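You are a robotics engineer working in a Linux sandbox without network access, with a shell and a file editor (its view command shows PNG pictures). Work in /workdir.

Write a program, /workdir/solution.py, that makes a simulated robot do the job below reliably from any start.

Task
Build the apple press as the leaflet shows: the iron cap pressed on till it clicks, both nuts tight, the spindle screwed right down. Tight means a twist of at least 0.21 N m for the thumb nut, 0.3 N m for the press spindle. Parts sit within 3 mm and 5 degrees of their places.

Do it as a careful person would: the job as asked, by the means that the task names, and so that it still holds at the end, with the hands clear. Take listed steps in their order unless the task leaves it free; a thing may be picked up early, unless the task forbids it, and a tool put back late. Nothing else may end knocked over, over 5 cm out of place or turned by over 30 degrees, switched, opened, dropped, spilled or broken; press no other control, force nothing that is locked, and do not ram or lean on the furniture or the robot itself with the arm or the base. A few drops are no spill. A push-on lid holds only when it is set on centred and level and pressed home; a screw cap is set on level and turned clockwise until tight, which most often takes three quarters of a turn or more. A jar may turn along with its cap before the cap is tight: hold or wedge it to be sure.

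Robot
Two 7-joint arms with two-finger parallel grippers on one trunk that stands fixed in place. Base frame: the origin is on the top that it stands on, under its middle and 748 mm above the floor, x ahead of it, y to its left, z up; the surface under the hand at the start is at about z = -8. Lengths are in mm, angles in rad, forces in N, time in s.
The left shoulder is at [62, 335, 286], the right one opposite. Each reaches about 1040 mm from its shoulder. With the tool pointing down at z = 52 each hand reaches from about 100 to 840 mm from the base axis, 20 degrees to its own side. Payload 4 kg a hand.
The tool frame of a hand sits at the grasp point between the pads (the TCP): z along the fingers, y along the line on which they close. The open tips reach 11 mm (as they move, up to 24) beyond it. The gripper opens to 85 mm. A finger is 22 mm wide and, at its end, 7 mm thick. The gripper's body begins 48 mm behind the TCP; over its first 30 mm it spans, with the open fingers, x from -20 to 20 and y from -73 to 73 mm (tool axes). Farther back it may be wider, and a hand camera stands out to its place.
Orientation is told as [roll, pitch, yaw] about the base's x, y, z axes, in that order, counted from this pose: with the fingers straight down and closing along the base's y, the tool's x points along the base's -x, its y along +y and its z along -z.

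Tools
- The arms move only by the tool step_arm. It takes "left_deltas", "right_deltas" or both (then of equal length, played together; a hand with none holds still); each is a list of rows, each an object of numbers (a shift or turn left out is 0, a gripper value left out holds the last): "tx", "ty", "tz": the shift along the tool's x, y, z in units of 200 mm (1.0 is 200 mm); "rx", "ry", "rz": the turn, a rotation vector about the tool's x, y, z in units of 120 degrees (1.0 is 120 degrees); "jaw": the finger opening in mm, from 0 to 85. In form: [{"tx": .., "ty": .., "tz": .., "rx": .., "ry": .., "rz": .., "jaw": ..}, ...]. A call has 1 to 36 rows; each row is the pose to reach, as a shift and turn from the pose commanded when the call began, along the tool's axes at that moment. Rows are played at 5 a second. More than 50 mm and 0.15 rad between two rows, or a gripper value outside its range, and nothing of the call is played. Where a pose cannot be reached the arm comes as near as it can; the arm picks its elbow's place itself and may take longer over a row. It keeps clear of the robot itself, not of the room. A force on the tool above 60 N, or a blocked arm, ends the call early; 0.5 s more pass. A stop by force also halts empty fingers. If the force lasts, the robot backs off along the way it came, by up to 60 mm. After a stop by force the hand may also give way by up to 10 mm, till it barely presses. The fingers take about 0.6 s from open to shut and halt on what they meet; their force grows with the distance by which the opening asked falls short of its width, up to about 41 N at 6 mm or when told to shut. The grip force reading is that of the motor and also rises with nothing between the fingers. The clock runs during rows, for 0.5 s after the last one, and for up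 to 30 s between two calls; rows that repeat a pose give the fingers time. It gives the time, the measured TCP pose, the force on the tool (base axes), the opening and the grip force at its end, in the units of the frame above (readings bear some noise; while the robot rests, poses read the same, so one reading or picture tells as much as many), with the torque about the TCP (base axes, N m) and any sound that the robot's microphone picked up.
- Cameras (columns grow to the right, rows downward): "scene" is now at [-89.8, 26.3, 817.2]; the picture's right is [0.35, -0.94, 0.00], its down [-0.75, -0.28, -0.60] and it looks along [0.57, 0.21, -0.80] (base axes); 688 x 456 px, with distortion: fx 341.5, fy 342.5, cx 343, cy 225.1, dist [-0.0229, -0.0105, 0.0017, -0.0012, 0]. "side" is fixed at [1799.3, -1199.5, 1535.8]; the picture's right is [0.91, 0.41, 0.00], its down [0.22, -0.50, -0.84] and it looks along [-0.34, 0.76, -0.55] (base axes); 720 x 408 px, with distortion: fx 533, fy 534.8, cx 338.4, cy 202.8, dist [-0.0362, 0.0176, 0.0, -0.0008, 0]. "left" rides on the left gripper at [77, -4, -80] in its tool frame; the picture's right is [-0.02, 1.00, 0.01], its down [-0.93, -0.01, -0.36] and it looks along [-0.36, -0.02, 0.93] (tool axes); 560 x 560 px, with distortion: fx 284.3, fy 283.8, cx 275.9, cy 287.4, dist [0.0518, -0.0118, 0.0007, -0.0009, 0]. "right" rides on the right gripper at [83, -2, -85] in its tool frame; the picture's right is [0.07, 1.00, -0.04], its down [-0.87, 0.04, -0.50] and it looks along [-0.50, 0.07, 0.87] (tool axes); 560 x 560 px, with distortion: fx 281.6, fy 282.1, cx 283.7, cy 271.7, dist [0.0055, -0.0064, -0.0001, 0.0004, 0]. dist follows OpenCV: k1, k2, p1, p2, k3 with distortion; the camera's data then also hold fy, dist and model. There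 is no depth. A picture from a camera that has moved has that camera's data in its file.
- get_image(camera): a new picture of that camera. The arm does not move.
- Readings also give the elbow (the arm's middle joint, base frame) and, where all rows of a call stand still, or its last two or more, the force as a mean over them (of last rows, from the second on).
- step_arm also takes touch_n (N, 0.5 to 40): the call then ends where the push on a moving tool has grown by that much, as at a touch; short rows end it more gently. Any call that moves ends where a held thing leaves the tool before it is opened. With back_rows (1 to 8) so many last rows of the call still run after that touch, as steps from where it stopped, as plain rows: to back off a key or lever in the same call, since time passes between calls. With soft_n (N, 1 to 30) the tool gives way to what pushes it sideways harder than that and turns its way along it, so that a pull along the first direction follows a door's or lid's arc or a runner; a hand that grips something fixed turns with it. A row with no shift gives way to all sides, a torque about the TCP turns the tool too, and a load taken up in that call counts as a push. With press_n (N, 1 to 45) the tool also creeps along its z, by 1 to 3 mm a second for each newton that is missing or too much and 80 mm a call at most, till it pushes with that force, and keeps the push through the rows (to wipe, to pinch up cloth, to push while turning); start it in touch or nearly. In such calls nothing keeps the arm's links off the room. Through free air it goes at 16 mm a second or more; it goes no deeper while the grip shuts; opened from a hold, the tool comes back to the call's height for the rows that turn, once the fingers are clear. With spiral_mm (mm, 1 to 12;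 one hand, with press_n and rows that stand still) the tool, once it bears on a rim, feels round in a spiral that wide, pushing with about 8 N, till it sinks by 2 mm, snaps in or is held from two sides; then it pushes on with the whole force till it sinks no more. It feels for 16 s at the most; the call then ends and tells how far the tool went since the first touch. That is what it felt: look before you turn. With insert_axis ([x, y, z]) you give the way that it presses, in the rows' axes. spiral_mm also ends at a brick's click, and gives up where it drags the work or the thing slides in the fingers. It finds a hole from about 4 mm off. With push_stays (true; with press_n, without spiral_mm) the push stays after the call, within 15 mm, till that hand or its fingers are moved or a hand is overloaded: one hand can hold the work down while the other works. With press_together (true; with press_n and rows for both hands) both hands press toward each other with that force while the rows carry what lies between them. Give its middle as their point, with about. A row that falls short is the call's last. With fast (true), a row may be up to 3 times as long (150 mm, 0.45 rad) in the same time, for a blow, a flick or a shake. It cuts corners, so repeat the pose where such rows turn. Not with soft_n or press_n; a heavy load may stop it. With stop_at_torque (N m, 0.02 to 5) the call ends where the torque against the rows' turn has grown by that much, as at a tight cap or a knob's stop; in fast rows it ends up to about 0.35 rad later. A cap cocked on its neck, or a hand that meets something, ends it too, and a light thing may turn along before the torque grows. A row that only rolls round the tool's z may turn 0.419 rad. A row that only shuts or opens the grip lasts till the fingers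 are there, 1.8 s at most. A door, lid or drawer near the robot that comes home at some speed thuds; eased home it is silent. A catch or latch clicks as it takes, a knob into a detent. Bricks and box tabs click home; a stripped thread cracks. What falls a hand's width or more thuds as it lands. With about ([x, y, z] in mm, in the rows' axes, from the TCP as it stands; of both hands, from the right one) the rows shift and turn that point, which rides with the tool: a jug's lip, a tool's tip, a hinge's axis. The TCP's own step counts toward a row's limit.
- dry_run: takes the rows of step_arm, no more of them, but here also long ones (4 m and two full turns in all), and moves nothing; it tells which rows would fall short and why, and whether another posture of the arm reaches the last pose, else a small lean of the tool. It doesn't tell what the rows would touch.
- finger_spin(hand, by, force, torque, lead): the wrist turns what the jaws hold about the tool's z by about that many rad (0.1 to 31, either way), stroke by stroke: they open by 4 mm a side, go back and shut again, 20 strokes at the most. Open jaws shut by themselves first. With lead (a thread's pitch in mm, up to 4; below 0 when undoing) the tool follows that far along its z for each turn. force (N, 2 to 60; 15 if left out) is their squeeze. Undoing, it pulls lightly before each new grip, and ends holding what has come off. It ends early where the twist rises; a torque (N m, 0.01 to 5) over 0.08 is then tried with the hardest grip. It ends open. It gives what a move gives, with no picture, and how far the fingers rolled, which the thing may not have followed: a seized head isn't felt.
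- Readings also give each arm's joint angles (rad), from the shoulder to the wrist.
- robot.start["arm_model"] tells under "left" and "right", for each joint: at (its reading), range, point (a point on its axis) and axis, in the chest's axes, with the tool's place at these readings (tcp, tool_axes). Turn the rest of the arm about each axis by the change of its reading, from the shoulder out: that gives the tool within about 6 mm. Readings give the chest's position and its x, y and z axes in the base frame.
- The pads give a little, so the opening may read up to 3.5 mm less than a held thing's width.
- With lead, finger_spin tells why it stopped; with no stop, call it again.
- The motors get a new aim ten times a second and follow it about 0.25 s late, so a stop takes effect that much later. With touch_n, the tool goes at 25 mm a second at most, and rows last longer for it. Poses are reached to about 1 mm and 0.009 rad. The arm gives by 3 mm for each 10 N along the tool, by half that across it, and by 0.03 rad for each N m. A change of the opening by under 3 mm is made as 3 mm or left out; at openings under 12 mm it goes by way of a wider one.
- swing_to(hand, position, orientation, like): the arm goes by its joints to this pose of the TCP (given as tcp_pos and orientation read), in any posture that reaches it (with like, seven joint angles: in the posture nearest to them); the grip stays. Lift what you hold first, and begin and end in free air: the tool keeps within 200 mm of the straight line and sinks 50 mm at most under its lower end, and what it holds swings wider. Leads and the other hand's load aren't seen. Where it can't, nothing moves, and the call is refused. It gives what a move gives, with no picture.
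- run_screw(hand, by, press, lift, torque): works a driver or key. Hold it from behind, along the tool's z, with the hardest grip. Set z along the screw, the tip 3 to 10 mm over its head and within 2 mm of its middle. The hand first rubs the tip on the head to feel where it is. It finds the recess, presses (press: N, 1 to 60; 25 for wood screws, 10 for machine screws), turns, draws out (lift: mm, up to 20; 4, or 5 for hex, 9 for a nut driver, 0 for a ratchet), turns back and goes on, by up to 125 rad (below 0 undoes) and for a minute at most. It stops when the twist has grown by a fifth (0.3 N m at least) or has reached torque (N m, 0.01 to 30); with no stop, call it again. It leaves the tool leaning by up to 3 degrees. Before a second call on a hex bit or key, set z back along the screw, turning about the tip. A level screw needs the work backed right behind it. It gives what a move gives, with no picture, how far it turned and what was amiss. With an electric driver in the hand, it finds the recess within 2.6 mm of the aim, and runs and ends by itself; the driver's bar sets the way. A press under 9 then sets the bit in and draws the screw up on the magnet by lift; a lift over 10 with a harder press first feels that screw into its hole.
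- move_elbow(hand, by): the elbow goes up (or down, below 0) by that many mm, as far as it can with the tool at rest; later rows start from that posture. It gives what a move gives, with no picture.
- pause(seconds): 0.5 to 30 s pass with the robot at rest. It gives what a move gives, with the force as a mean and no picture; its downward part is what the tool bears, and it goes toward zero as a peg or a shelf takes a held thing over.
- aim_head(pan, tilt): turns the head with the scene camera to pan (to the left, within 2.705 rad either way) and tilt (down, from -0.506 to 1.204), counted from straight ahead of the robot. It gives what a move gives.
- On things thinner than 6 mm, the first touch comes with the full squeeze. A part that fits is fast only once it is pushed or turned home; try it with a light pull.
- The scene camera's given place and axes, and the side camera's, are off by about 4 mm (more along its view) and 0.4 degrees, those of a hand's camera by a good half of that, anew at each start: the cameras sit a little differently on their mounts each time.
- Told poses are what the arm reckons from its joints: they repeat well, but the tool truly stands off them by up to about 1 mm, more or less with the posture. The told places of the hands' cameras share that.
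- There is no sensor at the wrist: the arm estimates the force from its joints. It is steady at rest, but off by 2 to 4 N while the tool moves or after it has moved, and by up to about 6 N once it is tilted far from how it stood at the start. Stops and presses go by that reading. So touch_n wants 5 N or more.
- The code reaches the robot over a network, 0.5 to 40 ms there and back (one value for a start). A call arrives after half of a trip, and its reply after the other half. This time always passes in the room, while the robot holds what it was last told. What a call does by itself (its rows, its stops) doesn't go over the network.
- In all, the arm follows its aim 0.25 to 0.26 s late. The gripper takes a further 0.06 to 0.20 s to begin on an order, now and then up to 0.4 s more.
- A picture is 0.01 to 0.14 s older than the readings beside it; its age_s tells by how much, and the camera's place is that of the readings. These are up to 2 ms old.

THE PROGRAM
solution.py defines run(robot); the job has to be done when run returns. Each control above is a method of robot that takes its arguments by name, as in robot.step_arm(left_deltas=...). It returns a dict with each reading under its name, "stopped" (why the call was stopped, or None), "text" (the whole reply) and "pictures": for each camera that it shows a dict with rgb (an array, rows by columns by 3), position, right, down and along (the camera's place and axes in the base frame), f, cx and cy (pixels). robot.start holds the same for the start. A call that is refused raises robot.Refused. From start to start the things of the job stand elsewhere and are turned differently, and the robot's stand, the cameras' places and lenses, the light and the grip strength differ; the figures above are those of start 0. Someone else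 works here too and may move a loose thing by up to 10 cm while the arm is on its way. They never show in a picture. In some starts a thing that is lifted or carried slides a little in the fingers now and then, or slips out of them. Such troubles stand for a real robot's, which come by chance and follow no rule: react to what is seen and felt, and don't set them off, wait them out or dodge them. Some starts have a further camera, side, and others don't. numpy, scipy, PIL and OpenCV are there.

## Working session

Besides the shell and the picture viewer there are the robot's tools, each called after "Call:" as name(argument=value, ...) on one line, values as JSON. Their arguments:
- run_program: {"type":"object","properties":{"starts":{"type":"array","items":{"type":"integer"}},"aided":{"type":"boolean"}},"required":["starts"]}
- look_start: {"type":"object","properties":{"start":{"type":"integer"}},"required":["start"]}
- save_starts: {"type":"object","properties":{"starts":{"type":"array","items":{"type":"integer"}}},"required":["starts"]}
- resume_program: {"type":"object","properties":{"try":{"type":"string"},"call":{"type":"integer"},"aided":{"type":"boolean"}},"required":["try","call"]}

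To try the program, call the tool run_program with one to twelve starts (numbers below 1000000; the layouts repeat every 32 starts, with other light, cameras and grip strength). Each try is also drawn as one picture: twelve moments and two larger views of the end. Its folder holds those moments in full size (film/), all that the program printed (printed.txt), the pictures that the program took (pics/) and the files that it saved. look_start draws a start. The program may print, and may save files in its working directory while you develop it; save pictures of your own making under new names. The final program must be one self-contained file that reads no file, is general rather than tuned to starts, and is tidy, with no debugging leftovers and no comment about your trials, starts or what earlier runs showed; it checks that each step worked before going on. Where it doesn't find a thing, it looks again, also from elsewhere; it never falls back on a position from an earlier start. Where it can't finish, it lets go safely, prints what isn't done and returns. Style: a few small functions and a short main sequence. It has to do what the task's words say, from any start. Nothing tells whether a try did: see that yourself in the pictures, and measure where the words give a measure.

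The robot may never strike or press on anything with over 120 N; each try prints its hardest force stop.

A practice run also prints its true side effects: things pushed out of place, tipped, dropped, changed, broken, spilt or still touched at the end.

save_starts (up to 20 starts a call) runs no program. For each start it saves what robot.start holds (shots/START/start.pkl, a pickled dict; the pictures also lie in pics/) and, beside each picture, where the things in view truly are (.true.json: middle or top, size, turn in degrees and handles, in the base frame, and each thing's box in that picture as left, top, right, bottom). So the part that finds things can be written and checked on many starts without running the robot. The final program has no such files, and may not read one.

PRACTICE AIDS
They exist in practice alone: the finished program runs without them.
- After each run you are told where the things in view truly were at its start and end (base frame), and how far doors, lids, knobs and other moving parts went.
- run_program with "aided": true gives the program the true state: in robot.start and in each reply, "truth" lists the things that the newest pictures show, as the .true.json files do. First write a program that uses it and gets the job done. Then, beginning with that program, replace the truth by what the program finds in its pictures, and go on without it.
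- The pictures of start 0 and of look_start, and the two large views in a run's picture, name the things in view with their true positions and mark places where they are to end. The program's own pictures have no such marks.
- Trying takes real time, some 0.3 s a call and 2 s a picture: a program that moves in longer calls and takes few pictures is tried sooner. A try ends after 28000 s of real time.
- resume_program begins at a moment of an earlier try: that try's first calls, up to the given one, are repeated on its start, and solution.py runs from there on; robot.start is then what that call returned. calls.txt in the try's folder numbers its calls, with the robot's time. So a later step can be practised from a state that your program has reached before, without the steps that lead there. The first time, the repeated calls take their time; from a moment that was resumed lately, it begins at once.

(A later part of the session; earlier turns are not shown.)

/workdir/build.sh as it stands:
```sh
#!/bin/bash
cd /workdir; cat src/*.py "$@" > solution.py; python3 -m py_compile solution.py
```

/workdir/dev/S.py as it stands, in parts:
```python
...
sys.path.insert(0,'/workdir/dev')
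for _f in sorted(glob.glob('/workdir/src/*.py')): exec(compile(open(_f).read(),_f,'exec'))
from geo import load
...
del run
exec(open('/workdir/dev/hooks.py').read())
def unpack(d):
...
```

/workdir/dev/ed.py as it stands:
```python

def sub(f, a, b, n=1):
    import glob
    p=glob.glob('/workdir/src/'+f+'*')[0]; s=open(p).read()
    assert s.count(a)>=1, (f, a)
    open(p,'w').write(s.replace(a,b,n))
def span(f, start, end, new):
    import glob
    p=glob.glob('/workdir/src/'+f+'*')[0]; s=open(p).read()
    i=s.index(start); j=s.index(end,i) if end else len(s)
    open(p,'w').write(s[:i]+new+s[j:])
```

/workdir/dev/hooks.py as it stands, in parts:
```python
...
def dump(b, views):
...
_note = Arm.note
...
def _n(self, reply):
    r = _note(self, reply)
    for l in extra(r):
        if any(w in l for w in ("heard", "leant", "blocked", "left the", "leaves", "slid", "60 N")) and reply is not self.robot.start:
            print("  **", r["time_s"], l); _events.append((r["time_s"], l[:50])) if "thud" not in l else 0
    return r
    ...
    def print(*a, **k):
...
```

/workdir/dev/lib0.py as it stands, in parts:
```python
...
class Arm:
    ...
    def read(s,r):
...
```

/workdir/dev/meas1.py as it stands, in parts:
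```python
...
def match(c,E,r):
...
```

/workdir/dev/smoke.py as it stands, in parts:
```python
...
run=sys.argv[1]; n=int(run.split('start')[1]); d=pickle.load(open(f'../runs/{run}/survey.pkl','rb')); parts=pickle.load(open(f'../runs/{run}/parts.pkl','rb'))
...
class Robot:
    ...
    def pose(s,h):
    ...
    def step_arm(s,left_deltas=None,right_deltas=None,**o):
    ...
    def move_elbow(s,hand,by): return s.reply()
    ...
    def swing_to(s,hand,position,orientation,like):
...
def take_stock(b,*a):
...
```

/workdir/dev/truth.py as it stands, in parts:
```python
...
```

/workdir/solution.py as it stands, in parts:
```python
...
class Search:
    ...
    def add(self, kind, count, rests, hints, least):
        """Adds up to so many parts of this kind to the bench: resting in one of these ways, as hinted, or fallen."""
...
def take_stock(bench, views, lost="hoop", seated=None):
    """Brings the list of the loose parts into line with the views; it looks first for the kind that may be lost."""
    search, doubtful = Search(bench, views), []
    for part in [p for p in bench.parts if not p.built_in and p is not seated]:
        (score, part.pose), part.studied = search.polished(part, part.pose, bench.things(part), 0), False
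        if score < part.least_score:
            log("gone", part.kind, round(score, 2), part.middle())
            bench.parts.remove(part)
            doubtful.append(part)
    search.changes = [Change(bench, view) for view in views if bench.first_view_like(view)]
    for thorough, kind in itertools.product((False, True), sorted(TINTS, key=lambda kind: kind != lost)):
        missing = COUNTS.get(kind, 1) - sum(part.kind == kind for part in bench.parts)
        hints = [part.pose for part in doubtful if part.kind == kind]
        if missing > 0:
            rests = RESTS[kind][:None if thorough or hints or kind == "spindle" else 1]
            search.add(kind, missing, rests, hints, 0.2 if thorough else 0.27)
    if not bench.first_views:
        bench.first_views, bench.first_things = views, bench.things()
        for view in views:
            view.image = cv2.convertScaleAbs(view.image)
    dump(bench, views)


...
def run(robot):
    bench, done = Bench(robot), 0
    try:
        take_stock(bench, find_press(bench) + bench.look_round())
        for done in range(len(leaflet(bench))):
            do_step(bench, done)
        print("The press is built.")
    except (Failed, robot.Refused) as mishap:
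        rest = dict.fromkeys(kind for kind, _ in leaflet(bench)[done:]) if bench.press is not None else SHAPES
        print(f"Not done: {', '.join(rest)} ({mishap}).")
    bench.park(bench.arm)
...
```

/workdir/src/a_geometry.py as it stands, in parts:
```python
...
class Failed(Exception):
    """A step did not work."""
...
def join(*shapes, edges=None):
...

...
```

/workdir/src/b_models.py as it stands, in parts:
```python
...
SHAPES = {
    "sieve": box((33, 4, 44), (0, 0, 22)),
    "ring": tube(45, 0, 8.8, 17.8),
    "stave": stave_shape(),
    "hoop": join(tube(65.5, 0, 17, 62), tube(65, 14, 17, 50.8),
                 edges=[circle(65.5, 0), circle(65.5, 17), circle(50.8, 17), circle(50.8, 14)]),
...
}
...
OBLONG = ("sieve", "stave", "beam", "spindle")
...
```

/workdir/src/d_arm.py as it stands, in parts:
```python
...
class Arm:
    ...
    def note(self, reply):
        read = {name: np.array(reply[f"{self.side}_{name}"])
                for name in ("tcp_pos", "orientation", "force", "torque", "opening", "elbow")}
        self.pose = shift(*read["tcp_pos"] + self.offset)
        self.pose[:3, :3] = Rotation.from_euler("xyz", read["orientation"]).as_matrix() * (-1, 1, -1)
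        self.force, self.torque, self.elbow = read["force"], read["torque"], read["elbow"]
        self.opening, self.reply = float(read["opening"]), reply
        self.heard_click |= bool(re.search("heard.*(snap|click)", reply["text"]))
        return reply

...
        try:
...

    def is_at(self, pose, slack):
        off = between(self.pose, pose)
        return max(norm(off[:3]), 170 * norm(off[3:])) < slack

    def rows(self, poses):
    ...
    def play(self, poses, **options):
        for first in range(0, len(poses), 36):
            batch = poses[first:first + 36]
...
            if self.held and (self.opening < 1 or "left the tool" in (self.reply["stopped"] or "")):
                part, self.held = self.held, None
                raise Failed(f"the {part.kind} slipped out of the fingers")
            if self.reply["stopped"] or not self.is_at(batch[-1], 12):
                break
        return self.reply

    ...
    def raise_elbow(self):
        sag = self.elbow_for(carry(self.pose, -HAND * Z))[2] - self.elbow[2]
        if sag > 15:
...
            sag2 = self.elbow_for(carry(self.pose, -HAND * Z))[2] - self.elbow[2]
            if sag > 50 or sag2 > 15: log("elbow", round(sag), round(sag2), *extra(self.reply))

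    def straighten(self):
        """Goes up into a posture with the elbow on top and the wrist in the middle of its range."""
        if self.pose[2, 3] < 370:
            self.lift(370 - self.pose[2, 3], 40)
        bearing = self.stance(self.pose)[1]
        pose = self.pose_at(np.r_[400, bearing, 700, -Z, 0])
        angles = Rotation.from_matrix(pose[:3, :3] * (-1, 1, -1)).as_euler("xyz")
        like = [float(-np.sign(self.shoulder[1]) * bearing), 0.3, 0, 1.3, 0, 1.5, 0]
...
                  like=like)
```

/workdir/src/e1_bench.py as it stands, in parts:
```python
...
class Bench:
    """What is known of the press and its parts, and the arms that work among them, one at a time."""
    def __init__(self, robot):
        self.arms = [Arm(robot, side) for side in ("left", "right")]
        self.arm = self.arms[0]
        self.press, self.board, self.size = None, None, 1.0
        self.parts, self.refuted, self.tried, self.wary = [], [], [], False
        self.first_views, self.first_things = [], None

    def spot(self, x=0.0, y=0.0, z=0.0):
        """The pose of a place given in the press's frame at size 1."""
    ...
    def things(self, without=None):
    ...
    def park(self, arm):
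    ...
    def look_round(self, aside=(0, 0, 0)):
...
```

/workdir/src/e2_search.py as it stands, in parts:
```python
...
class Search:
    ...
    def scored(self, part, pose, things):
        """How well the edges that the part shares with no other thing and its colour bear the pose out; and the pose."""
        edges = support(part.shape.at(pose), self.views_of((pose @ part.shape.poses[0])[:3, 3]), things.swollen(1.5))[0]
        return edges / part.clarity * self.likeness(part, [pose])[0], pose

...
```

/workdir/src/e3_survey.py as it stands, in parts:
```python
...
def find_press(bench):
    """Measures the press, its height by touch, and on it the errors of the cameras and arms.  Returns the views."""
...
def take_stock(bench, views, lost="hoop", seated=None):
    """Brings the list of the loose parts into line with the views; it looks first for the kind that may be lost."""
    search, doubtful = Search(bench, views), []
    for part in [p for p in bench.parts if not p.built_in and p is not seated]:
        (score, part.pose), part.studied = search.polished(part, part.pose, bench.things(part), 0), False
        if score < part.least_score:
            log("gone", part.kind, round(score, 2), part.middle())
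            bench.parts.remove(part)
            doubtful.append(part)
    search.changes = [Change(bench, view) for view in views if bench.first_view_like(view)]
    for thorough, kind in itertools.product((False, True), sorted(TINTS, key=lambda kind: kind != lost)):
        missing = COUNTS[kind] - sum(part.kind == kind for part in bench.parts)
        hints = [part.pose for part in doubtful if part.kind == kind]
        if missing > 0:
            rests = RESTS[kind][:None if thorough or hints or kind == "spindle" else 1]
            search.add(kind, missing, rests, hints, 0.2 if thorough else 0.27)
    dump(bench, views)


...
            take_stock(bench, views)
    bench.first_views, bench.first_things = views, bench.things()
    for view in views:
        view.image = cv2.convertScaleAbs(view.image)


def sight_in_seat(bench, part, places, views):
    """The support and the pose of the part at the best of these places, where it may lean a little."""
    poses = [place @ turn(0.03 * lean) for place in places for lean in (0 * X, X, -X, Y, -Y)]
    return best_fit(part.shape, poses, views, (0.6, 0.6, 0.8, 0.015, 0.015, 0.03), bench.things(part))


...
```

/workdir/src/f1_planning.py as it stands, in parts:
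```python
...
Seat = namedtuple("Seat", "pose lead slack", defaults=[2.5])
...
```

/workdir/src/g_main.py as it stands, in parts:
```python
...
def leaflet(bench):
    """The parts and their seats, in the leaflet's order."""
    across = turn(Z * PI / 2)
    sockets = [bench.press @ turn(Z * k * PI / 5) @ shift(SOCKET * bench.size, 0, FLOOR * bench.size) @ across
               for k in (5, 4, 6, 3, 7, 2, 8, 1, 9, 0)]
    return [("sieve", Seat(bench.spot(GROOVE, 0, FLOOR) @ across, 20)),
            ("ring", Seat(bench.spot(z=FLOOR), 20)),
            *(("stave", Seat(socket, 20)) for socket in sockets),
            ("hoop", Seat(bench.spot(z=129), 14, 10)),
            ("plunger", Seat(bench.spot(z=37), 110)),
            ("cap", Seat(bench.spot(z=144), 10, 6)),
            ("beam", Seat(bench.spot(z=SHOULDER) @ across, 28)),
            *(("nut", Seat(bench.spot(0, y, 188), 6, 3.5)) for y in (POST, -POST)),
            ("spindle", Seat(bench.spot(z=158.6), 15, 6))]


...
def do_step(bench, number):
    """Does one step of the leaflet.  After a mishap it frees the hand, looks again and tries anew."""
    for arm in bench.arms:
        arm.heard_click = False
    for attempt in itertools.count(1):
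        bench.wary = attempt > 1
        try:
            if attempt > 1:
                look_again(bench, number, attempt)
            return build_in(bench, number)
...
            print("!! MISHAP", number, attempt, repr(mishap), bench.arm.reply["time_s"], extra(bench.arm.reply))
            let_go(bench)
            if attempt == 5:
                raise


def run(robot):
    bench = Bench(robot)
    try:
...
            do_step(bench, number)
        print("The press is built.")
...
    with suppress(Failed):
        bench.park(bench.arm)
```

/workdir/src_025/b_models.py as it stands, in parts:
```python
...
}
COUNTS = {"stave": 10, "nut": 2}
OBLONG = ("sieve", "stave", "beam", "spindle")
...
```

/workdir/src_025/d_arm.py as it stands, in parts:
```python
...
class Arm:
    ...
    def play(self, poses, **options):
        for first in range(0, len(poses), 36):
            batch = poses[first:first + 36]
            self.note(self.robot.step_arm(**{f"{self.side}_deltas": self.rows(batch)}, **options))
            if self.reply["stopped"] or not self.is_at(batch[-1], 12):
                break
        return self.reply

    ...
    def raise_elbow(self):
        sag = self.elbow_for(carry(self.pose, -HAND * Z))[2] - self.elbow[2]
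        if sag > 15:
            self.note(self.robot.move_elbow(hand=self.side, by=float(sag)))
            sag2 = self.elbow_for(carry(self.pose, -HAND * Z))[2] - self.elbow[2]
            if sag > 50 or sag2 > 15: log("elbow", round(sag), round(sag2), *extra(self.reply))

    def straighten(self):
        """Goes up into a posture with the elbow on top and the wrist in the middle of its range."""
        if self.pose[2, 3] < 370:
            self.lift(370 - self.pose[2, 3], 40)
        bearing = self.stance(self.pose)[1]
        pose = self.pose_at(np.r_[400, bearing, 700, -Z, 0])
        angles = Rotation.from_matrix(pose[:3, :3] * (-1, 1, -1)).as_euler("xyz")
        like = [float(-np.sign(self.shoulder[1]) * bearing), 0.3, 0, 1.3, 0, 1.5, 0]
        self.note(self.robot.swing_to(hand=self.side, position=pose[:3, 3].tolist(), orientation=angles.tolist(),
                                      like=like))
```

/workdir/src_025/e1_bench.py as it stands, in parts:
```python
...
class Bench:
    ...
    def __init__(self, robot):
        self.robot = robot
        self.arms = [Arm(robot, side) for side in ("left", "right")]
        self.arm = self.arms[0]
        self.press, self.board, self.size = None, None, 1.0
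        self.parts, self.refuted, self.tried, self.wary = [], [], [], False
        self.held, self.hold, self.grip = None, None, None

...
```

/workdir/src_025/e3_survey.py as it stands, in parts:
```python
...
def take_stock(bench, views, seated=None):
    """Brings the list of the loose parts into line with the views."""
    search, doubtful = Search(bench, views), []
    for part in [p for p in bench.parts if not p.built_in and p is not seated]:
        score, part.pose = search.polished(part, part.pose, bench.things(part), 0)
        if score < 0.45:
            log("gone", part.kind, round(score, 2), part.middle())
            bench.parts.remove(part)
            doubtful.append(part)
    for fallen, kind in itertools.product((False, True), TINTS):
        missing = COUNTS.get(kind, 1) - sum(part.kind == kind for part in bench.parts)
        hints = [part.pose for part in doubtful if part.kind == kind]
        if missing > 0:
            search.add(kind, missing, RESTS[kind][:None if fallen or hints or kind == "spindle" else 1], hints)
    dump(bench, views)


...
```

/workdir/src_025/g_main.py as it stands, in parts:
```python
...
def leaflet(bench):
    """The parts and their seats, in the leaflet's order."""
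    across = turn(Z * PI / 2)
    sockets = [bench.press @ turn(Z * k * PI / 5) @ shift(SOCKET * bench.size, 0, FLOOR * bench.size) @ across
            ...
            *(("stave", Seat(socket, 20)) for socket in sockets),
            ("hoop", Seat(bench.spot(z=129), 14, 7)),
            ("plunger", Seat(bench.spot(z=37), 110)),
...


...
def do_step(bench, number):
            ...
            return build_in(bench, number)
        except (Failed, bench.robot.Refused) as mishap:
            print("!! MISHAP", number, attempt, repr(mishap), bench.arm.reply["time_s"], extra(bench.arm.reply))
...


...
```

```bash
cd /workdir/dev; cat > e1.py <<'EOF'
from ed import *
sub('g_','Seat(bench.spot(z=129), 14, 7)','Seat(bench.spot(z=129), 14, 10)')
# refusals become failures at the source
sub('d_','''    def is_at(self, pose, slack):''','''    def call(self, control, **arguments):
        try:
            self.note(control(**arguments))
        except self.robot.Refused as refusal:
            raise Failed(refusal) from None

    def is_at(self, pose, slack):''')
sub('d_','''self.note(self.robot.step_arm(**{f"{self.side}_deltas": self.rows(batch)}, **options))''','''self.call(self.robot.step_arm, **{f"{self.side}_deltas": self.rows(batch)}, **options)''')
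sub('d_','''self.note(self.robot.move_elbow(hand=self.side, by=float(sag)))''','''self.call(self.robot.move_elbow, hand=self.side, by=float(sag))''')
span('d_','        self.note(self.robot.swing_to(',None,'''        self.call(self.robot.swing_to, hand=self.side, position=pose[:3, 3].tolist(), orientation=angles.tolist(),
                  like=like)


''')
sub('g_','except (Failed, bench.robot.Refused) as mishap:','except Failed as mishap:')
span('e3_','    if not bench.first_views:','def sight_in_seat','''    dump(bench, views)


def survey(bench):
    """Finds the press and its parts, and keeps the views to tell later on what has changed."""
    views = find_press(bench)
    for aside in ((0, 0, 0), (0, -50, 30)):
        if len(bench.parts) < sum(COUNTS.values()):
            views += bench.look_round(aside)
            take_stock(bench, views)
    bench.first_views, bench.first_things = views, bench.things()
    for view in views:
        view.image = cv2.convertScaleAbs(view.image)


''')
sub('b_','COUNTS = {"stave": 10, "nut": 2}','COUNTS = {**dict.fromkeys(SHAPES, 1), "stave": 10, "nut": 2}')
sub('e3_','COUNTS.get(kind, 1)','COUNTS[kind]')
span('g_','def run(robot):',None,'''def run(robot):
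    bench = Bench(robot)
    try:
        survey(bench)
        for number in range(len(leaflet(bench))):
            do_step(bench, number)
        print("The press is built.")
    except Failed as mishap:
        built = [part.kind for part in bench.parts if part.built_in]
        print(f"Not built in: {', '.join(kind for kind in COUNTS if built.count(kind) < COUNTS[kind])} ({mishap}).")
    with suppress(Failed):
        bench.park(bench.arm)
''')
sub('e1_','''        self.robot = robot
        self.arms = [''','''        self.arms = [''')
EOF
python3 e1.py; grep -n "\.robot\b" ../src/*.py | grep -v "^../src/d_arm"; grep -n "log(\|say(\|print(\|dump(\|sag2\|extra(" ../src/*.py | grep -v np.log | cut -c1-110; python3 -m pyflakes --version; python3 -m pycodestyle --version; cat smoke.py
```

```text
../src/e3_survey.py:5:    views = [View(bench.robot.start["pictures"][name]) for name in ("scene", "left", "right")]
../src/d_arm.py:212:            sag2 = self.elbow_for(carry(self.pose, -HAND * Z))[2] - self.elbow[2]
../src/d_arm.py:213:            if sag > 50 or sag2 > 15: log("elbow", round(sag), round(sag2), *extra(self.re
../src/e1_bench.py:113:            say(arm, "travel off", goal)
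../src/e2_search.py:135:                if kind != "stave" or score < 0.45 or _ == count - 1: log("found", kin
../src/e3_survey.py:16:        log("press spotted", round(score, 2))
../src/e3_survey.py:37:    log("seen z", round(bench.press[2, 3], 1))
../src/e3_survey.py:46:    log("press", vec(bench.press), round(bench.size, 3), vec(left.mount_error), vec(rig
../src/e3_survey.py:66:            log("gone", part.kind, round(score, 2), part.middle())
../src/e3_survey.py:76:    dump(bench, views)
../src/e3_survey.py:109:    log("in seat?", vec(inv(place) @ part.pose), round(score, 2))
../src/f2_handling.py:15:    log("pregrasp", vec(inv(part.pose) @ pose), support(part.shape.at(pose), views, o
../src/f2_handling.py:22:    say(arm, "at", goal)
../src/f2_handling.py:26:    say(arm, "shut %.1f" % grip.width, goal)
../src/f2_handling.py:34:        say(arm, "lift")
../src/f2_handling.py:45:    log("hold", vec(inv(pads) @ pose @ inv(arm.hold) @ shift(z=14)), round(score, 2))
../src/f2_handling.py:60:    log("host", vec(inv(pose) @ place), (score, count))
../src/f2_handling.py:80:        log("down", vec(inv(place) @ arm.pose @ arm.hold), arm.force)
../src/f2_handling.py:85:            say(arm, "spiral")
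../src/f2_handling.py:86:            log("down", vec(inv(place) @ arm.pose @ arm.hold))
../src/f2_handling.py:104:    log("studied", part.middle().round(), part.pose[2, :3], round(score, 2))
../src/f2_handling.py:126:        log("seated", vec(inv(place) @ pose), round(score, 2))
../src/f2_handling.py:143:    say(arm, f"click {(arm.pose[2, 3] - tip_reach(0) - bench.press[2, 3]) / bench.si
../src/f2_handling.py:171:    log("idle", round(idle, 2), arm.side)
../src/f2_handling.py:183:    log("stands", vec(inv(place) @ pose), vec(inv(poses[0]) @ pose), round(score, 2)
../src/f2_handling.py:195:    say(arm, f"hold {_}", arm.pose_at(stance))
../src/f2_handling.py:209:        say(arm, f"stroke {arm.stance(arm.pose)[6]:.2f}")
../src/f2_handling.py:214:        print(f"{100 * load:.0f}" + "^" * (arm.opening > narrowest + 0.25), *extra(a
../src/g_main.py:36:        print("==", kind, move.arm.side, round(slant(move.part.pose @ move.grip.pose) / DE
../src/g_main.py:93:            print("!! MISHAP", number, attempt, repr(mishap), bench.arm.reply["time_s"], e
../src/g_main.py:105:        print("The press is built.")
../src/g_main.py:108:        print(f"Not built in: {', '.join(kind for kind in COUNTS if built.count(kind) < C
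# offline smoke test of solution.py: kinematic fake robot, stubbed fitting
import sys,pickle,glob,io,contextlib,numpy as np
from truth import start
from scipy.spatial.transform import Rotation as R
G={'FakeRobot':1}; exec(compile(open('/workdir/solution.py').read(),'solution.py','exec'),G)
run=sys.argv[1]; n=int(run.split('start')[1]); d=pickle.load(open(f'../runs/{run}/survey.pkl','rb')); parts=pickle.load(open(f'../runs/{run}/parts.pkl','rb'))
rng=np.random.default_rng(int(sys.argv[2]) if len(sys.argv)>2 else 0); B=[]
class Robot:
    class Refused(Exception): pass
    def __init__(s):
        s.start=start(n%32); s.r={k:v for k,v in s.start.items() if k!='pictures'}; s.calls=0; s.slips=0
    def pose(s,h):
        p=np.eye(4); p[:3,3]=s.r[h+'_tcp_pos']; p[:3,:3]=R.from_euler('xyz',s.r[h+'_orientation']).as_matrix()*(-1,1,-1); return p
    def set(s,h,p):
        s.r[h+'_tcp_pos']=p[:3,3].tolist(); s.r[h+'_orientation']=R.from_matrix(p[:3,:3]*(-1,1,-1)).as_euler('xyz').tolist()
        a=B[0].arms[h=='right']; s.r[h+'_elbow']=a.elbow_for(p[:3,3]-309.6*p[:3,2])
    def reply(s,stopped=None,text=''):
        s.calls+=1; return dict(s.r,stopped=stopped,text=text,time_s=float(s.calls))
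    def step_arm(s,left_deltas=None,right_deltas=None,**o):
        h='left' if left_deltas else 'right'; rows=left_deltas or right_deltas; a=B[0].arms[h=='right']; assert 1<=len(rows)<=36
        assert set(o)<={'touch_n','press_n','spiral_mm','insert_axis','stop_at_torque','soft_n'}
        last=np.zeros(6)
        for r in rows:
            assert all(type(v) is float for v in r.values()) and 0<=r['jaw']<=85
            v=np.array([r[k] for k in 'tx ty tz rx ry rz'.split()])*np.repeat([200,2.0944],3)
            dr=(R.from_rotvec(last[3:]).inv()*R.from_rotvec(v[3:])).as_rotvec()
            assert np.linalg.norm((v-last)[:3])<50 and np.linalg.norm(dr)<(0.419 if np.linalg.norm(dr[:2])<1e-3 else 0.15),(v,last); last=v
        if 'stop_at_torque' in o: v[2]+=4
        s.set(h,s.pose(h)@G['nudged'](np.eye(4),v)); f=sys._getframe(1); w=0
        while f:
            if f.f_code.co_name in('pick_up','take_hold'): w=f.f_locals['grip'].width
            if f.f_code.co_name=='stroke': w=20
            f=f.f_back
        if a.held: w=a.grip.width
        s.r[h+'_opening']=max(r['jaw'],w); s.r[h+'_torque']=[0,0,0.6*(w==20)]
        if a.held and s.slips<2 and rng.random()<0.01:
            s.slips+=1; s.r[h+'_opening']=0; return s.reply('it left the tool')
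        return s.reply(text='heard a click' if o.get('press_n',0)>20 else '')
    def move_elbow(s,hand,by): return s.reply()
    def pause(s,seconds): return s.reply()
    def swing_to(s,hand,position,orientation,like):
        s.r[hand+'_tcp_pos'],s.r[hand+'_orientation']=position,orientation; s.set(hand,s.pose(hand)); return s.reply()
    def get_image(s,camera):
        c=s.pose(camera)@B[0].arms[camera=='right'].mount
        return {'pictures':{camera:dict(s.start['pictures'][camera],position=c[:3,3].tolist(),right=c[:3,0],down=c[:3,1],along=c[:3,2])}}
bi=G['Bench'].__init__
def init(self,robot): bi(self,robot); B.append(self)
G['Bench'].__init__=init
G['fit']=lambda shape,pose,views,spread,blockers=None,pivot=None,reaches=None:pose
G['support']=lambda shape,views,blockers=None:(0.7,100)
G['calibrate']=lambda pose,size,views,doubt,reaches=None:(d['press'],d['size'],np.eye(4))
cand=G['candidates']; G['candidates']=lambda shape,views,area,half,headings,most:cand(shape,views,area,half,headings[:2],most)
G['greenest_spot']=lambda v:d['press'][:3,3]+[0,0,40]
ts=G['take_stock']; G['Search'].likeness=lambda s,part,poses:np.ones(len(poses))
def take_stock(b,*a):
    if not b.parts: b.parts=[G['Part'](k,p,b.size) for k,p in parts]
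    ts(b,*a)
G['take_stock']=take_stock
f=io.StringIO(); r=Robot()
try:
    with contextlib.redirect_stdout(f): G['run'](r)
finally:
    open('/tmp/smoke.txt','w').write(f.getvalue()); print(r.calls,'calls'); print('\n'.join(l[:200] for l in f.getvalue().splitlines() if l.startswith(('!!','The','Not','SUMM'))))
python3.13: No module named pyflakes
python3.13: No module named pycodestyle
```

```bash
cd /workdir/dev; python3 - <<'EOF'
from ed import *
sub('e1_','''        self.arms = [''','''        self.robot = robot
        self.arms = [''')
sub('g_','Not built in:','Not done:')
EOF
cat > final.py <<'EOF'
# writes solution.py without the logging lines, and lints it
import glob,re,ast,builtins
src=''.join(open(f).read() for f in sorted(glob.glob('/workdir/src/*.py')))
drop=re.compile(r'\s*(log\(|say\(|dump\(|sag2 =|print\("==|print\("!!|print\(f"\{100|if .*: log\()')
out=''.join(l for l in src.splitlines(True) if not drop.match(l))
out=re.sub(r'\n+(# -{20,})',r'\n\n\n\1',out).rstrip()+'\n'
open('/workdir/solution.py','w').write(out)
tree=ast.parse(out)
for k,l in enumerate(out.splitlines(),1):
    if len(l)>120 or l!=l.rstrip(): print('line',k,len(l),l[:60])
loads={n.id for n in ast.walk(tree) if isinstance(n,ast.Name) and isinstance(n.ctx,ast.Load)}
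attrs={n.attr for n in ast.walk(tree) if isinstance(n,ast.Attribute) and isinstance(n.ctx,ast.Load)}
stores=set()
for n in ast.walk(tree):
    if isinstance(n,ast.Name) and not isinstance(n.ctx,ast.Load): stores.add(n.id)
    if isinstance(n,(ast.FunctionDef,ast.ClassDef)): stores.add(n.name)
    if isinstance(n,ast.alias): stores.add(n.asname or n.name)
    if isinstance(n,ast.arg): stores.add(n.arg)
    if isinstance(n,ast.ExceptHandler) and n.name: stores.add(n.name)
print('undefined',loads-stores-set(dir(builtins))); print('unused',stores-loads-attrs-{'_','run','__init__'})
print('unused attrs',{n.attr for n in ast.walk(tree) if isinstance(n,ast.Attribute)}-attrs)
for f in ast.walk(tree):
    if isinstance(f,ast.FunctionDef):
        L={n.id for n in ast.walk(f) if isinstance(n,ast.Name) and isinstance(n.ctx,ast.Load)}
        S={n.id for n in ast.walk(f) if isinstance(n,ast.Name)}|{n.arg for n in ast.walk(f) if isinstance(n,ast.arg)}|{n.name for n in ast.walk(f) if isinstance(n,ast.ExceptHandler) and n.name}
        if S-L-{'_','self'}: print(f.name,'unused',S-L-{'_','self'})
print(len(out.splitlines()),'lines')
EOF
python3 final.py
```

```text
line 1118 121         """How well the edges that the part shares with no o
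undefined set()
unused set()
unused attrs {'force'}
do_step unused {'mishap'}
1756 lines
```

```bash
cd /workdir/dev; python3 - <<'EOF'
from ed import *
sub('e2_','"""How well the edges that the part shares with no other thing and its colour bear the pose out; and the pose."""','"""How well the part\'s colour, and the edges it shares with no other thing, bear the pose out; and the pose."""')
sub('d_','"orientation", "force", "torque"','"orientation", "torque"')
sub('d_','''        self.force, self.torque, self.elbow = read["force"], read["torque"], read["elbow"]
        self.opening, self.reply = float(read["opening"]), reply
''','''        self.torque, self.elbow, self.opening, self.reply = read["torque"], read["elbow"], float(read["opening"]), reply
''')
sub('d_','''reply["text"]))
        return reply
''','''reply["text"]))
''')
sub('g_','''            if attempt == 5:
                raise
''','''            if attempt == 5:
                raise
            print(f"Looking again, as {mishap}.")
''')
s=open('hooks.py').read()
s=s.replace("    r = _note(self, reply)\n","    _note(self, reply); r = reply; self.force = np.array(r[self.side + '_force'])\n")
open('hooks.py','w').write(s)
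EOF
python3 final.py; timeout 500 python3 smoke.py 028_start69 3 | tail -8; cat /tmp/smoke.txt; cd ..; ./build.sh dev/hooks.py; cd dev;  timeout 500 python3 smoke.py 028_start69 4 | tail -8
```

```text
undefined set()
unused set()
unused attrs set()
1755 lines
447 calls
The press is built.
Looking again, as the stave slipped out of the fingers.
The press is built.
455 calls
!! MISHAP 18 1 Failed('the spindle slipped out of the fingers') 355.0 ['']
The press is built.
SUMMARY [(18, 1, "the spindle slipped out of the fingers')", 355.0)] [(225.0, 'heard a click')] cpu 57 real 56 MB 286
```

Call:
run_program(starts=[84,85,86,87,88,89,90,91,92,93,94,95])

```text
start 84: the program ran to its end; ended at 1293 s after 830 calls; force stops 0; side effects: none; picture: runs/032_start84/film.png
truly, at the start (base frame, mm): oak stave middle [576.0, -108.0, 56.0], turned -92.0 degrees; oak stave middle [549.0, -66.0, 56.0], turned -106.0 degrees; oak stave middle [559.0, -2.0, 56.0], turned 97.0 degrees; oak stave middle [577.0, 23.0, 56.0], turned -92.0 degrees; oak stave middle [557.0, 84.0, 56.0], turned -88.0 degrees; oak stave middle [477.0, -107.0, 56.0], turned -90.0 degrees; oak stave middle [453.0, -62.0, 56.0], turned -101.0 degrees; oak stave middle [478.0, -20.0, 56.0], turned -90.0 degrees; oak stave middle [478.0, 24.0, 56.0], turned -90.0 degrees; oak stave middle [452.0, 55.0, 56.0], turned -98.0 degrees; drain ring middle [645.0, 442.0, 6.0], turned -43.0 degrees; spout sieve middle [653.0, 337.0, 22.0], turned -93.0 degrees; basket hoop middle [360.0, 479.0, 6.0], turned 80.0 degrees; wooden plunger middle [373.0, 628.0, 52.0], turned 35.0 degrees; cross beam middle [670.0, -7.0, 12.0], turned -83.0 degrees; iron cap middle [692.0, 593.0, 9.0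], turned -35.0 degrees
truly, at the end (base frame, mm): oak stave middle [569.0, 228.0, 82.0], turned -91.0 degrees; oak stave middle [533.0, 180.0, 82.0], turned 17.0 degrees; oak stave middle [501.0, 180.0, 82.0], turned 161.0 degrees; oak stave middle [503.0, 277.0, 82.0], turned 17.0 degrees; oak stave middle [467.0, 229.0, 82.0], turned 88.0 degrees; oak stave middle [559.0, 198.0, 82.0], turned -127.0 degrees; oak stave middle [560.0, 258.0, 82.0], turned -55.0 degrees; oak stave middle [534.0, 277.0, 82.0], turned -19.0 degrees; oak stave middle [476.0, 199.0, 82.0], turned -55.0 degrees; oak stave middle [477.0, 259.0, 82.0], turned 54.0 degrees; drain ring middle [519.0, 229.0, 32.0], turned 11.0 degrees; spout sieve middle [602.0, 228.0, 49.0], turned -91.0 degrees; basket hoop middle [518.0, 228.0, 132.0], turned 136.0 degrees; wooden plunger middle [519.0, 228.0, 92.0], turned -20.0 degrees; cross beam middle [518.0, 229.0, 176.0], turned -91.0 degrees; iron cap middle [519.0, 228.0, 145.0], turned 109.0 degrees
                                                                                                                                                                                                                                                                                                                                                                                                                                                                                                                                                                                                                                                                                                                                                                                                                                                                                                                                                                                                                                                                                                                                                                                                                                                                                                                                                                                                            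                                                                                                                                                                                                                                                                                                                                                                                                                                                                                                                                                                                                                                                                                                                                                                                                                                                                                                                                                                                                                                                                                                                          
SUMMARY [] [(583.2, 'heard: snap')] cpu 180 real 2628 MB 240

start 85: the program ran to its end; ended at 1274 s after 768 calls; force stops 0; side effects: none; picture: runs/032_start85/film.png
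truly, at the start (base frame, mm): oak stave middle [530.0, -61.0, 68.0], turned -99.0 degrees; oak stave middle [524.0, -21.0, 68.0], turned -97.0 degrees; oak stave middle [541.0, 31.0, 68.0], turned -85.0 degrees; oak stave middle [518.0, 77.0, 68.0], turned -77.0 degrees; oak stave middle [532.0, 122.0, 68.0], turned -85.0 degrees; oak stave middle [420.0, -73.0, 68.0], turned -101.0 degrees; oak stave middle [441.0, -24.0, 68.0], turned -85.0 degrees; oak stave middle [437.0, 21.0, 68.0], turned -85.0 degrees; oak stave middle [433.0, 67.0, 68.0], turned -85.0 degrees; oak stave middle [429.0, 112.0, 68.0], turned -85.0 degrees; drain ring middle [582.0, 593.0, 15.0], turned -121.0 degrees; spout sieve middle [585.0, 405.0, 32.0], turned 84.0 degrees; basket hoop middle [378.0, 459.0, 19.0], turned -1.0 degrees; wooden plunger middle [283.0, 655.0, 69.0], turned -53.0 degrees; cross beam middle [659.0, -29.0, 22.0], turned -142.0 degrees; iron cap middle [630.0, 491.0, 18.0], turned -136.0 degrees
truly, at the end (base frame, mm): oak stave middle [498.0, 257.0, 96.0], turned 60.0 degrees; oak stave middle [493.0, 320.0, 96.0], turned 132.0 degrees; oak stave middle [464.0, 336.0, 96.0], turned 167.0 degrees; oak stave middle [412.0, 249.0, 96.0], turned -49.0 degrees; oak stave middle [406.0, 311.0, 96.0], turned -120.0 degrees; oak stave middle [506.0, 289.0, 96.0], turned 95.0 degrees; oak stave middle [473.0, 235.0, 96.0], turned 24.0 degrees; oak stave middle [440.0, 232.0, 96.0], turned -13.0 degrees; oak stave middle [431.0, 334.0, 96.0], turned 22.0 degrees; oak stave middle [399.0, 279.0, 96.0], turned 95.0 degrees; drain ring middle [452.0, 285.0, 43.0], turned -104.0 degrees; spout sieve middle [540.0, 292.0, 60.0], turned -84.0 degrees; basket hoop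 middle [453.0, 284.0, 147.0], turned -14.0 degrees; wooden plunger middle [453.0, 284.0, 105.0], turned 18.0 degrees; cross beam middle [452.0, 284.0, 194.0], turned -85.0 degrees; iron cap middle [453.0, 284.0, 161.0], turned -47.0 degrees
                                                                                                                                                                                                                                                                                                                                                                                                                                                                                                                                                                                                                                                                                                                                                                                                                                                                                                                                                                                                                                                                                                                                                                                                                                                                                                                                                                                                                                                                                                                                                                                                                                                                                                                                                                                                                                                                                                                                                                                                                                                                                                                                                                                                                                              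                                                                                                                                                                                                                                                                                        
SUMMARY [] [(590.5, 'heard: snap')] cpu 179 real 2510 MB 241

start 86: the program ran to its end; ended at 1359 s after 839 calls; force stops 0; side effects: none; picture: runs/032_start86/film.png
truly, at the start (base frame, mm): oak stave middle [763.0, -202.0, 59.0], turned -45.0 degrees; oak stave middle [733.0, -130.0, 59.0], turned -45.0 degrees; oak stave middle [687.0, -143.0, 59.0], turned -57.0 degrees; oak stave middle [655.0, -100.0, 59.0], turned -42.0 degrees; oak stave middle [640.0, -59.0, 59.0], turned -43.0 degrees; oak stave middle [693.0, -248.0, 59.0], turned 139.0 degrees; oak stave middle [663.0, -218.0, 59.0], turned -48.0 degrees; oak stave middle [623.0, -206.0, 59.0], turned -64.0 degrees; oak stave middle [584.0, -166.0, 59.0], turned -42.0 degrees; oak stave middle [572.0, -128.0, 59.0], turned -45.0 degrees; drain ring middle [407.0, 265.0, 10.0], turned -110.0 degrees; spout sieve middle [512.0, 171.0, 27.0], turned -56.0 degrees; basket hoop middle [293.0, 122.0, 14.0], turned -88.0 degrees; wooden plunger middle [157.0, 241.0, 56.0], turned -30.0 degrees; cross beam middle [756.0, -54.0, 16.0], turned -42.0 degrees; iron cap middle [361.0, 322.0, 13.0], turned 46.0 degrees
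truly, at the end (base frame, mm): oak stave middle [521.0, 45.0, 85.0], turned -45.0 degrees; oak stave middle [530.0, -13.0, 85.0], turned -116.0 degrees; oak stave middle [508.0, -34.0, 85.0], turned -153.0 degrees; oak stave middle [441.0, 32.0, 85.0], turned 63.0 degrees; oak stave middle [436.0, 2.0, 85.0], turned 100.0 degrees; oak stave middle [534.0, 17.0, 85.0], turned -81.0 degrees; oak stave middle [493.0, 59.0, 85.0], turned 171.0 degrees; oak stave middle [462.0, 54.0, 85.0], turned 27.0 degrees; oak stave middle [477.0, -40.0, 85.0], turned 171.0 degrees; oak stave middle [450.0, -25.0, 85.0], turned -46.0 degrees; drain ring middle [484.0, 11.0, 36.0], turned -110.0 degrees; spout sieve middle [543.0, 68.0, 52.0], turned 135.0 degrees; basket hoop middle [486.0, 9.0, 133.0], turned -12.0 degrees; wooden plunger middle [486.0, 11.0, 95.0], turned -49.0 degrees; cross beam middle [486.0, 10.0, 177.0], turned -45.0 degrees; iron cap middle [486.0, 11.0, 146.0], turned 118.0 degrees
                                                                                                                                                                                                                                                                                                                                                                                                                                                                                                                                                                                                                                                                                                                                                                                                                                                                                                                                                                                                                                                                                                                                                                                                                                                                                                                                                                                                                                             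                                                                                                                                                                                                                                                                                                                                                                                                                                                                                                                                                                                                                                                                                                                                                                                                                                                                                                                                                                                                                                                                                         
SUMMARY [] [(595.7, 'heard: snap')] cpu 186 real 2747 MB 241

start 87: the program ran to its end; ended at 1431 s after 874 calls; force stops 0; side effects: none; picture: runs/032_start87/film.png
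truly, at the start (base frame, mm): oak stave middle [820.0, -221.0, 57.0], turned 140.0 degrees; oak stave middle [797.0, -177.0, 57.0], turned -45.0 degrees; oak stave middle [738.0, -168.0, 57.0], turned -33.0 degrees; oak stave middle [706.0, -141.0, 57.0], turned -37.0 degrees; oak stave middle [691.0, -100.0, 57.0], turned -43.0 degrees; oak stave middle [731.0, -305.0, 57.0], turned -34.0 degrees; oak stave middle [724.0, -240.0, 57.0], turned -57.0 degrees; oak stave middle [668.0, -250.0, 57.0], turned 154.0 degrees; oak stave middle [633.0, -218.0, 57.0], turned -44.0 degrees; oak stave middle [627.0, -154.0, 57.0], turned -52.0 degrees; drain ring middle [461.0, 239.0, 6.0], turned 162.0 degrees; spout sieve middle [544.0, 142.0, 23.0], turned 135.0 degrees; basket hoop middle [361.0, 76.0, 10.0], turned -168.0 degrees; wooden plunger middle [194.0, 226.0, 52.0], turned 0.0 degrees; cross beam middle [899.0, -187.0, 12.0], turned -32.0 degrees; iron cap middle [337.0, 294.0, 9.0], turned 177.0 degrees
truly, at the end (base frame, mm): oak stave middle [564.0, 5.0, 84.0], turned 137.0 degrees; oak stave middle [535.0, 18.0, 84.0], turned -7.0 degrees; oak stave middle [554.0, -79.0, 84.0], turned -151.0 degrees; oak stave middle [522.0, -85.0, 84.0], turned -7.0 degrees; oak stave middle [478.0, -43.0, 84.0], turned 101.0 degrees; oak stave middle [580.0, -23.0, 84.0], turned 101.0 degrees; oak stave middle [575.0, -56.0, 84.0], turned -115.0 degrees; oak stave middle [504.0, 12.0, 84.0], turned -152.0 degrees; oak stave middle [482.0, -11.0, 84.0], turned 65.0 degrees; oak stave middle [493.0, -71.0, 84.0], turned 137.0 degrees; drain ring middle [529.0, -33.0, 33.0], turned -126.0 degrees; spout sieve middle [587.0, 28.0, 50.0], turned -43.0 degrees; basket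 hoop middle [529.0, -33.0, 134.0], turned -24.0 degrees; wooden plunger middle [530.0, -33.0, 94.0], turned -39.0 degrees; cross beam middle [530.0, -34.0, 179.0], turned -43.0 degrees; iron cap middle [530.0, -33.0, 147.0], turned -146.0 degrees
                                                                                                                                                                                                                                                                                                                                                                                                                                                                                                                                                                                                                                                                                                                                                                                                                                                                                                                                                                                                                                                                                                                                                                                                                                                                                                                                                                                                                                                                                                                                                                                                                                                                                                                                                                                                                                                                                                                                                                                                                                                                                                                                                                                                                                        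                                                                                                                                                                                                                                                                                              
SUMMARY [] [(623.9, 'heard: snap')] cpu 192 real 3077 MB 240

start 88: the program ran to its end; ended at 1518 s after 943 calls; force stops 0; side effects: none; picture: runs/032_start88/film.png
truly, at the start (base frame, mm): oak stave middle [589.0, -167.0, 67.0], turned -83.0 degrees; oak stave middle [584.0, -122.0, 67.0], turned -83.0 degrees; oak stave middle [562.0, -89.0, 67.0], turned -80.0 degrees; oak stave middle [552.0, -23.0, 67.0], turned -93.0 degrees; oak stave middle [567.0, 12.0, 67.0], turned 97.0 degrees; oak stave middle [487.0, -179.0, 67.0], turned -83.0 degrees; oak stave middle [502.0, -119.0, 67.0], turned -99.0 degrees; oak stave middle [460.0, -94.0, 67.0], turned -86.0 degrees; oak stave middle [471.0, -45.0, 67.0], turned -83.0 degrees; oak stave middle [447.0, -9.0, 67.0], turned -90.0 degrees; drain ring middle [555.0, 379.0, 15.0], turned 155.0 degrees; spout sieve middle [607.0, 301.0, 32.0], turned 99.0 degrees; basket hoop middle [349.0, 345.0, 19.0], turned 71.0 degrees; wooden plunger middle [315.0, 533.0, 68.0], turned -129.0 degrees; cross beam middle [666.0, -78.0, 22.0], turned 79.0 degrees; iron cap middle [636.0, 486.0, 18.0], turned 153.0 degrees
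truly, at the end (base frame, mm): oak stave middle [536.0, 178.0, 95.0], turned 97.0 degrees; oak stave middle [522.0, 207.0, 95.0], turned 133.0 degrees; oak stave middle [493.0, 223.0, 95.0], turned 169.0 degrees; oak stave middle [444.0, 135.0, 95.0], turned -47.0 degrees; oak stave middle [431.0, 165.0, 95.0], turned 98.0 degrees; oak stave middle [530.0, 145.0, 95.0], turned -119.0 degrees; oak stave middle [506.0, 124.0, 95.0], turned -155.0 degrees; oak stave middle [473.0, 119.0, 95.0], turned -11.0 degrees; oak stave middle [461.0, 219.0, 95.0], turned 25.0 degrees; oak stave middle [437.0, 197.0, 95.0], turned 61.0 degrees; drain ring middle [485.0, 171.0, 43.0], turned 156.0 degrees; spout sieve middle [569.0, 182.0, 60.0], turned -83.0 degrees; basket hoop middle [483.0, 171.0, 146.0], turned 55.0 degrees; wooden plunger middle [484.0, 172.0, 104.0], turned -147.0 degrees; cross beam middle [483.0, 171.0, 192.0], turned -83.0 degrees; iron cap middle [484.0, 172.0, 159.0], turned 171.0 degrees
                                                                                                                                                                                                                                                                                                                                                                                                                                                                                                                                                                                                                                                                                                                                                                                                                                                                                                                                                                                                                                                                                                                                                                                                                                                                                                                                                                                                                                 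                                                                                                                                                                                                                                                                                                                                                                                                                                                                                                                                                                                                                                                                                                                                                                                                                                                                                                                                                                                                                                               
SUMMARY [(15, 1, "the beam is no longer where it was')", 576.4)] [(562.3, 'heard: snap')] cpu 251 real 3097 MB 312

start 89: the program ran to its end; ended at 1799 s after 1275 calls; force stops 0; side effects: none; picture: runs/032_start89/film.png
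truly, at the start (base frame, mm): oak stave middle [543.0, -120.0, 64.0], turned -104.0 degrees; oak stave middle [568.0, -81.0, 64.0], turned 88.0 degrees; oak stave middle [548.0, -42.0, 64.0], turned -83.0 degrees; oak stave middle [569.0, 6.0, 64.0], turned -90.0 degrees; oak stave middle [569.0, 50.0, 64.0], turned -90.0 degrees; oak stave middle [449.0, -136.0, 64.0], turned -102.0 degrees; oak stave middle [469.0, -80.0, 64.0], turned -90.0 degrees; oak stave middle [469.0, -37.0, 64.0], turned -90.0 degrees; oak stave middle [469.0, 7.0, 64.0], turned -90.0 degrees; oak stave middle [448.0, 45.0, 64.0], turned -101.0 degrees; drain ring middle [659.0, 485.0, 14.0], turned -136.0 degrees; spout sieve middle [661.0, 320.0, 30.0], turned -90.0 degrees; basket hoop middle [398.0, 458.0, 18.0], turned 66.0 degrees; wooden plunger middle [398.0, 582.0, 65.0], turned 44.0 degrees; cross beam middle [700.0, -120.0, 20.0], turned 128.0 degrees; iron cap middle [672.0, 574.0, 17.0], turned -89.0 degrees
truly, at the end (base frame, mm): oak stave middle [549.0, 182.0, 91.0], turned -127.0 degrees; oak stave middle [551.0, 242.0, 91.0], turned -54.0 degrees; oak stave middle [525.0, 260.0, 91.0], turned 161.0 degrees; oak stave middle [493.0, 261.0, 91.0], turned 18.0 degrees; oak stave middle [458.0, 213.0, 91.0], turned -91.0 degrees; oak stave middle [560.0, 212.0, 91.0], turned 89.0 degrees; oak stave middle [524.0, 163.0, 91.0], turned 18.0 degrees; oak stave middle [492.0, 164.0, 91.0], turned -19.0 degrees; oak stave middle [467.0, 183.0, 91.0], turned -55.0 degrees; oak stave middle [468.0, 243.0, 91.0], turned 53.0 degrees; drain ring middle [510.0, 213.0, 40.0], turned 80.0 degrees; spout sieve middle [592.0, 211.0, 57.0], turned -91.0 degrees; basket hoop middle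 [509.0, 212.0, 140.0], turned 88.0 degrees; wooden plunger middle [509.0, 213.0, 100.0], turned -28.0 degrees; cross beam middle [509.0, 213.0, 185.0], turned -91.0 degrees; iron cap middle [509.0, 213.0, 153.0], turned 19.0 degrees
                                                                                                                                                                                                                                                                                                                                                                                                                                                                                                                                                                                                                                                                                                                                                                                                                                                                                                                                                                                                                                                                                                                                                                                                                                                                                                                                                                                                                                                                                                                                                                                                                                                                                                                                                                                                                                                                                                                                                                                                                                                                                                                                                                                                                                                      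                                                                                                                                                                                                                     
SUMMARY [(18, 1, 'the spindle does not show in the fingers', 1414.9)] [(555.7, 'heard: snap')] cpu 197 real 3527 MB 284

start 90: the program ran to its end; ended at 1476 s after 899 calls; force stops 0; side effects: none; picture: runs/032_start90/film.png
truly, at the start (base frame, mm): oak stave middle [775.0, -242.0, 59.0], turned -51.0 degrees; oak stave middle [727.0, -221.0, 59.0], turned -61.0 degrees; oak stave middle [714.0, -175.0, 59.0], turned -48.0 degrees; oak stave middle [683.0, -142.0, 59.0], turned -48.0 degrees; oak stave middle [653.0, -109.0, 59.0], turned -48.0 degrees; oak stave middle [693.0, -330.0, 59.0], turned -50.0 degrees; oak stave middle [668.0, -278.0, 59.0], turned -48.0 degrees; oak stave middle [638.0, -245.0, 59.0], turned -48.0 degrees; oak stave middle [607.0, -212.0, 59.0], turned -48.0 degrees; oak stave middle [577.0, -178.0, 59.0], turned -48.0 degrees; drain ring middle [498.0, 233.0, 7.0], turned -18.0 degrees; spout sieve middle [532.0, 141.0, 24.0], turned -40.0 degrees; basket hoop middle [396.0, 138.0, 11.0], turned -125.0 degrees; wooden plunger middle [141.0, 106.0, 54.0], turned 88.0 degrees; cross beam middle [851.0, -252.0, 12.0], turned 145.0 degrees; iron cap middle [366.0, 315.0, 10.0], turned -54.0 degrees
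truly, at the end (base frame, mm): oak stave middle [545.0, -22.0, 86.0], turned 96.0 degrees; oak stave middle [538.0, -54.0, 86.0], turned 60.0 degrees; oak stave middle [471.0, 21.0, 86.0], turned -157.0 degrees; oak stave middle [447.0, -1.0, 86.0], turned -120.0 degrees; oak stave middle [440.0, -33.0, 86.0], turned -84.0 degrees; oak stave middle [532.0, 8.0, 86.0], turned -48.0 degrees; oak stave middle [504.0, 24.0, 86.0], turned -12.0 degrees; oak stave middle [514.0, -76.0, 86.0], turned 23.0 degrees; oak stave middle [482.0, -79.0, 86.0], turned -12.0 degrees; oak stave middle [453.0, -63.0, 86.0], turned 132.0 degrees; drain ring middle [493.0, -28.0, 34.0], turned 35.0 degrees; spout sieve middle [557.0, 30.0, 51.0], turned 132.0 degrees; basket hoop middle [494.0, -28.0, 137.0], turned -48.0 degrees; wooden plunger middle [494.0, -27.0, 96.0], turned 117.0 degrees; cross beam middle [493.0, -28.0, 184.0], turned 132.0 degrees; iron cap middle [494.0, -27.0, 151.0], turned -144.0 degrees
                                                                                                                                                                                                                                                                                                                                                                                                                                                                                                                                                                                                                                                                                                                                                                                                                                                                                                                                                                                                                                                                                                                                                                                                                                                                                                                                                                                                                                       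                                                                                                                                                                                                                                                                                                                                                                                                                                                                                                                                                                                                                                                                                                                                                                                                                                                                                                                                                                                                                                                                                               
SUMMARY [] [(631.7, 'heard: snap')] cpu 188 real 3125 MB 241

start 91: the program ran to its end; ended at 1396 s after 867 calls; force stops 0; side effects: none; picture: runs/032_start91/film.png
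truly, at the start (base frame, mm): oak stave middle [565.0, -157.0, 62.0], turned -85.0 degrees; oak stave middle [562.0, -112.0, 62.0], turned -82.0 degrees; oak stave middle [558.0, -67.0, 62.0], turned -85.0 degrees; oak stave middle [554.0, -23.0, 62.0], turned -85.0 degrees; oak stave middle [550.0, 22.0, 62.0], turned -85.0 degrees; oak stave middle [482.0, -163.0, 62.0], turned -70.0 degrees; oak stave middle [459.0, -121.0, 62.0], turned -85.0 degrees; oak stave middle [430.0, -78.0, 62.0], turned 93.0 degrees; oak stave middle [474.0, -11.0, 62.0], turned -69.0 degrees; oak stave middle [448.0, 14.0, 62.0], turned -85.0 degrees; drain ring middle [594.0, 397.0, 10.0], turned -86.0 degrees; spout sieve middle [607.0, 323.0, 27.0], turned -84.0 degrees; basket hoop middle [407.0, 405.0, 14.0], turned -26.0 degrees; wooden plunger middle [284.0, 549.0, 59.0], turned 112.0 degrees; cross beam middle [648.0, -82.0, 16.0], turned -72.0 degrees; iron cap middle [624.0, 531.0, 13.0], turned -142.0 degrees
truly, at the end (base frame, mm): oak stave middle [525.0, 188.0, 89.0], turned 95.0 degrees; oak stave middle [513.0, 219.0, 89.0], turned -50.0 degrees; oak stave middle [461.0, 132.0, 89.0], turned 167.0 degrees; oak stave middle [452.0, 233.0, 89.0], turned 23.0 degrees; oak stave middle [428.0, 212.0, 89.0], turned 58.0 degrees; oak stave middle [518.0, 157.0, 89.0], turned -123.0 degrees; oak stave middle [493.0, 135.0, 89.0], turned -157.0 degrees; oak stave middle [485.0, 235.0, 89.0], turned 167.0 degrees; oak stave middle [433.0, 150.0, 89.0], turned -49.0 degrees; oak stave middle [420.0, 180.0, 89.0], turned 94.0 degrees; drain ring middle [474.0, 185.0, 37.0], turned 22.0 degrees; spout sieve middle [559.0, 191.0, 54.0], turned 95.0 degrees; basket hoop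 middle [472.0, 185.0, 140.0], turned 10.0 degrees; wooden plunger middle [474.0, 184.0, 99.0], turned 168.0 degrees; cross beam middle [473.0, 184.0, 187.0], turned 95.0 degrees; iron cap middle [474.0, 184.0, 154.0], turned -124.0 degrees
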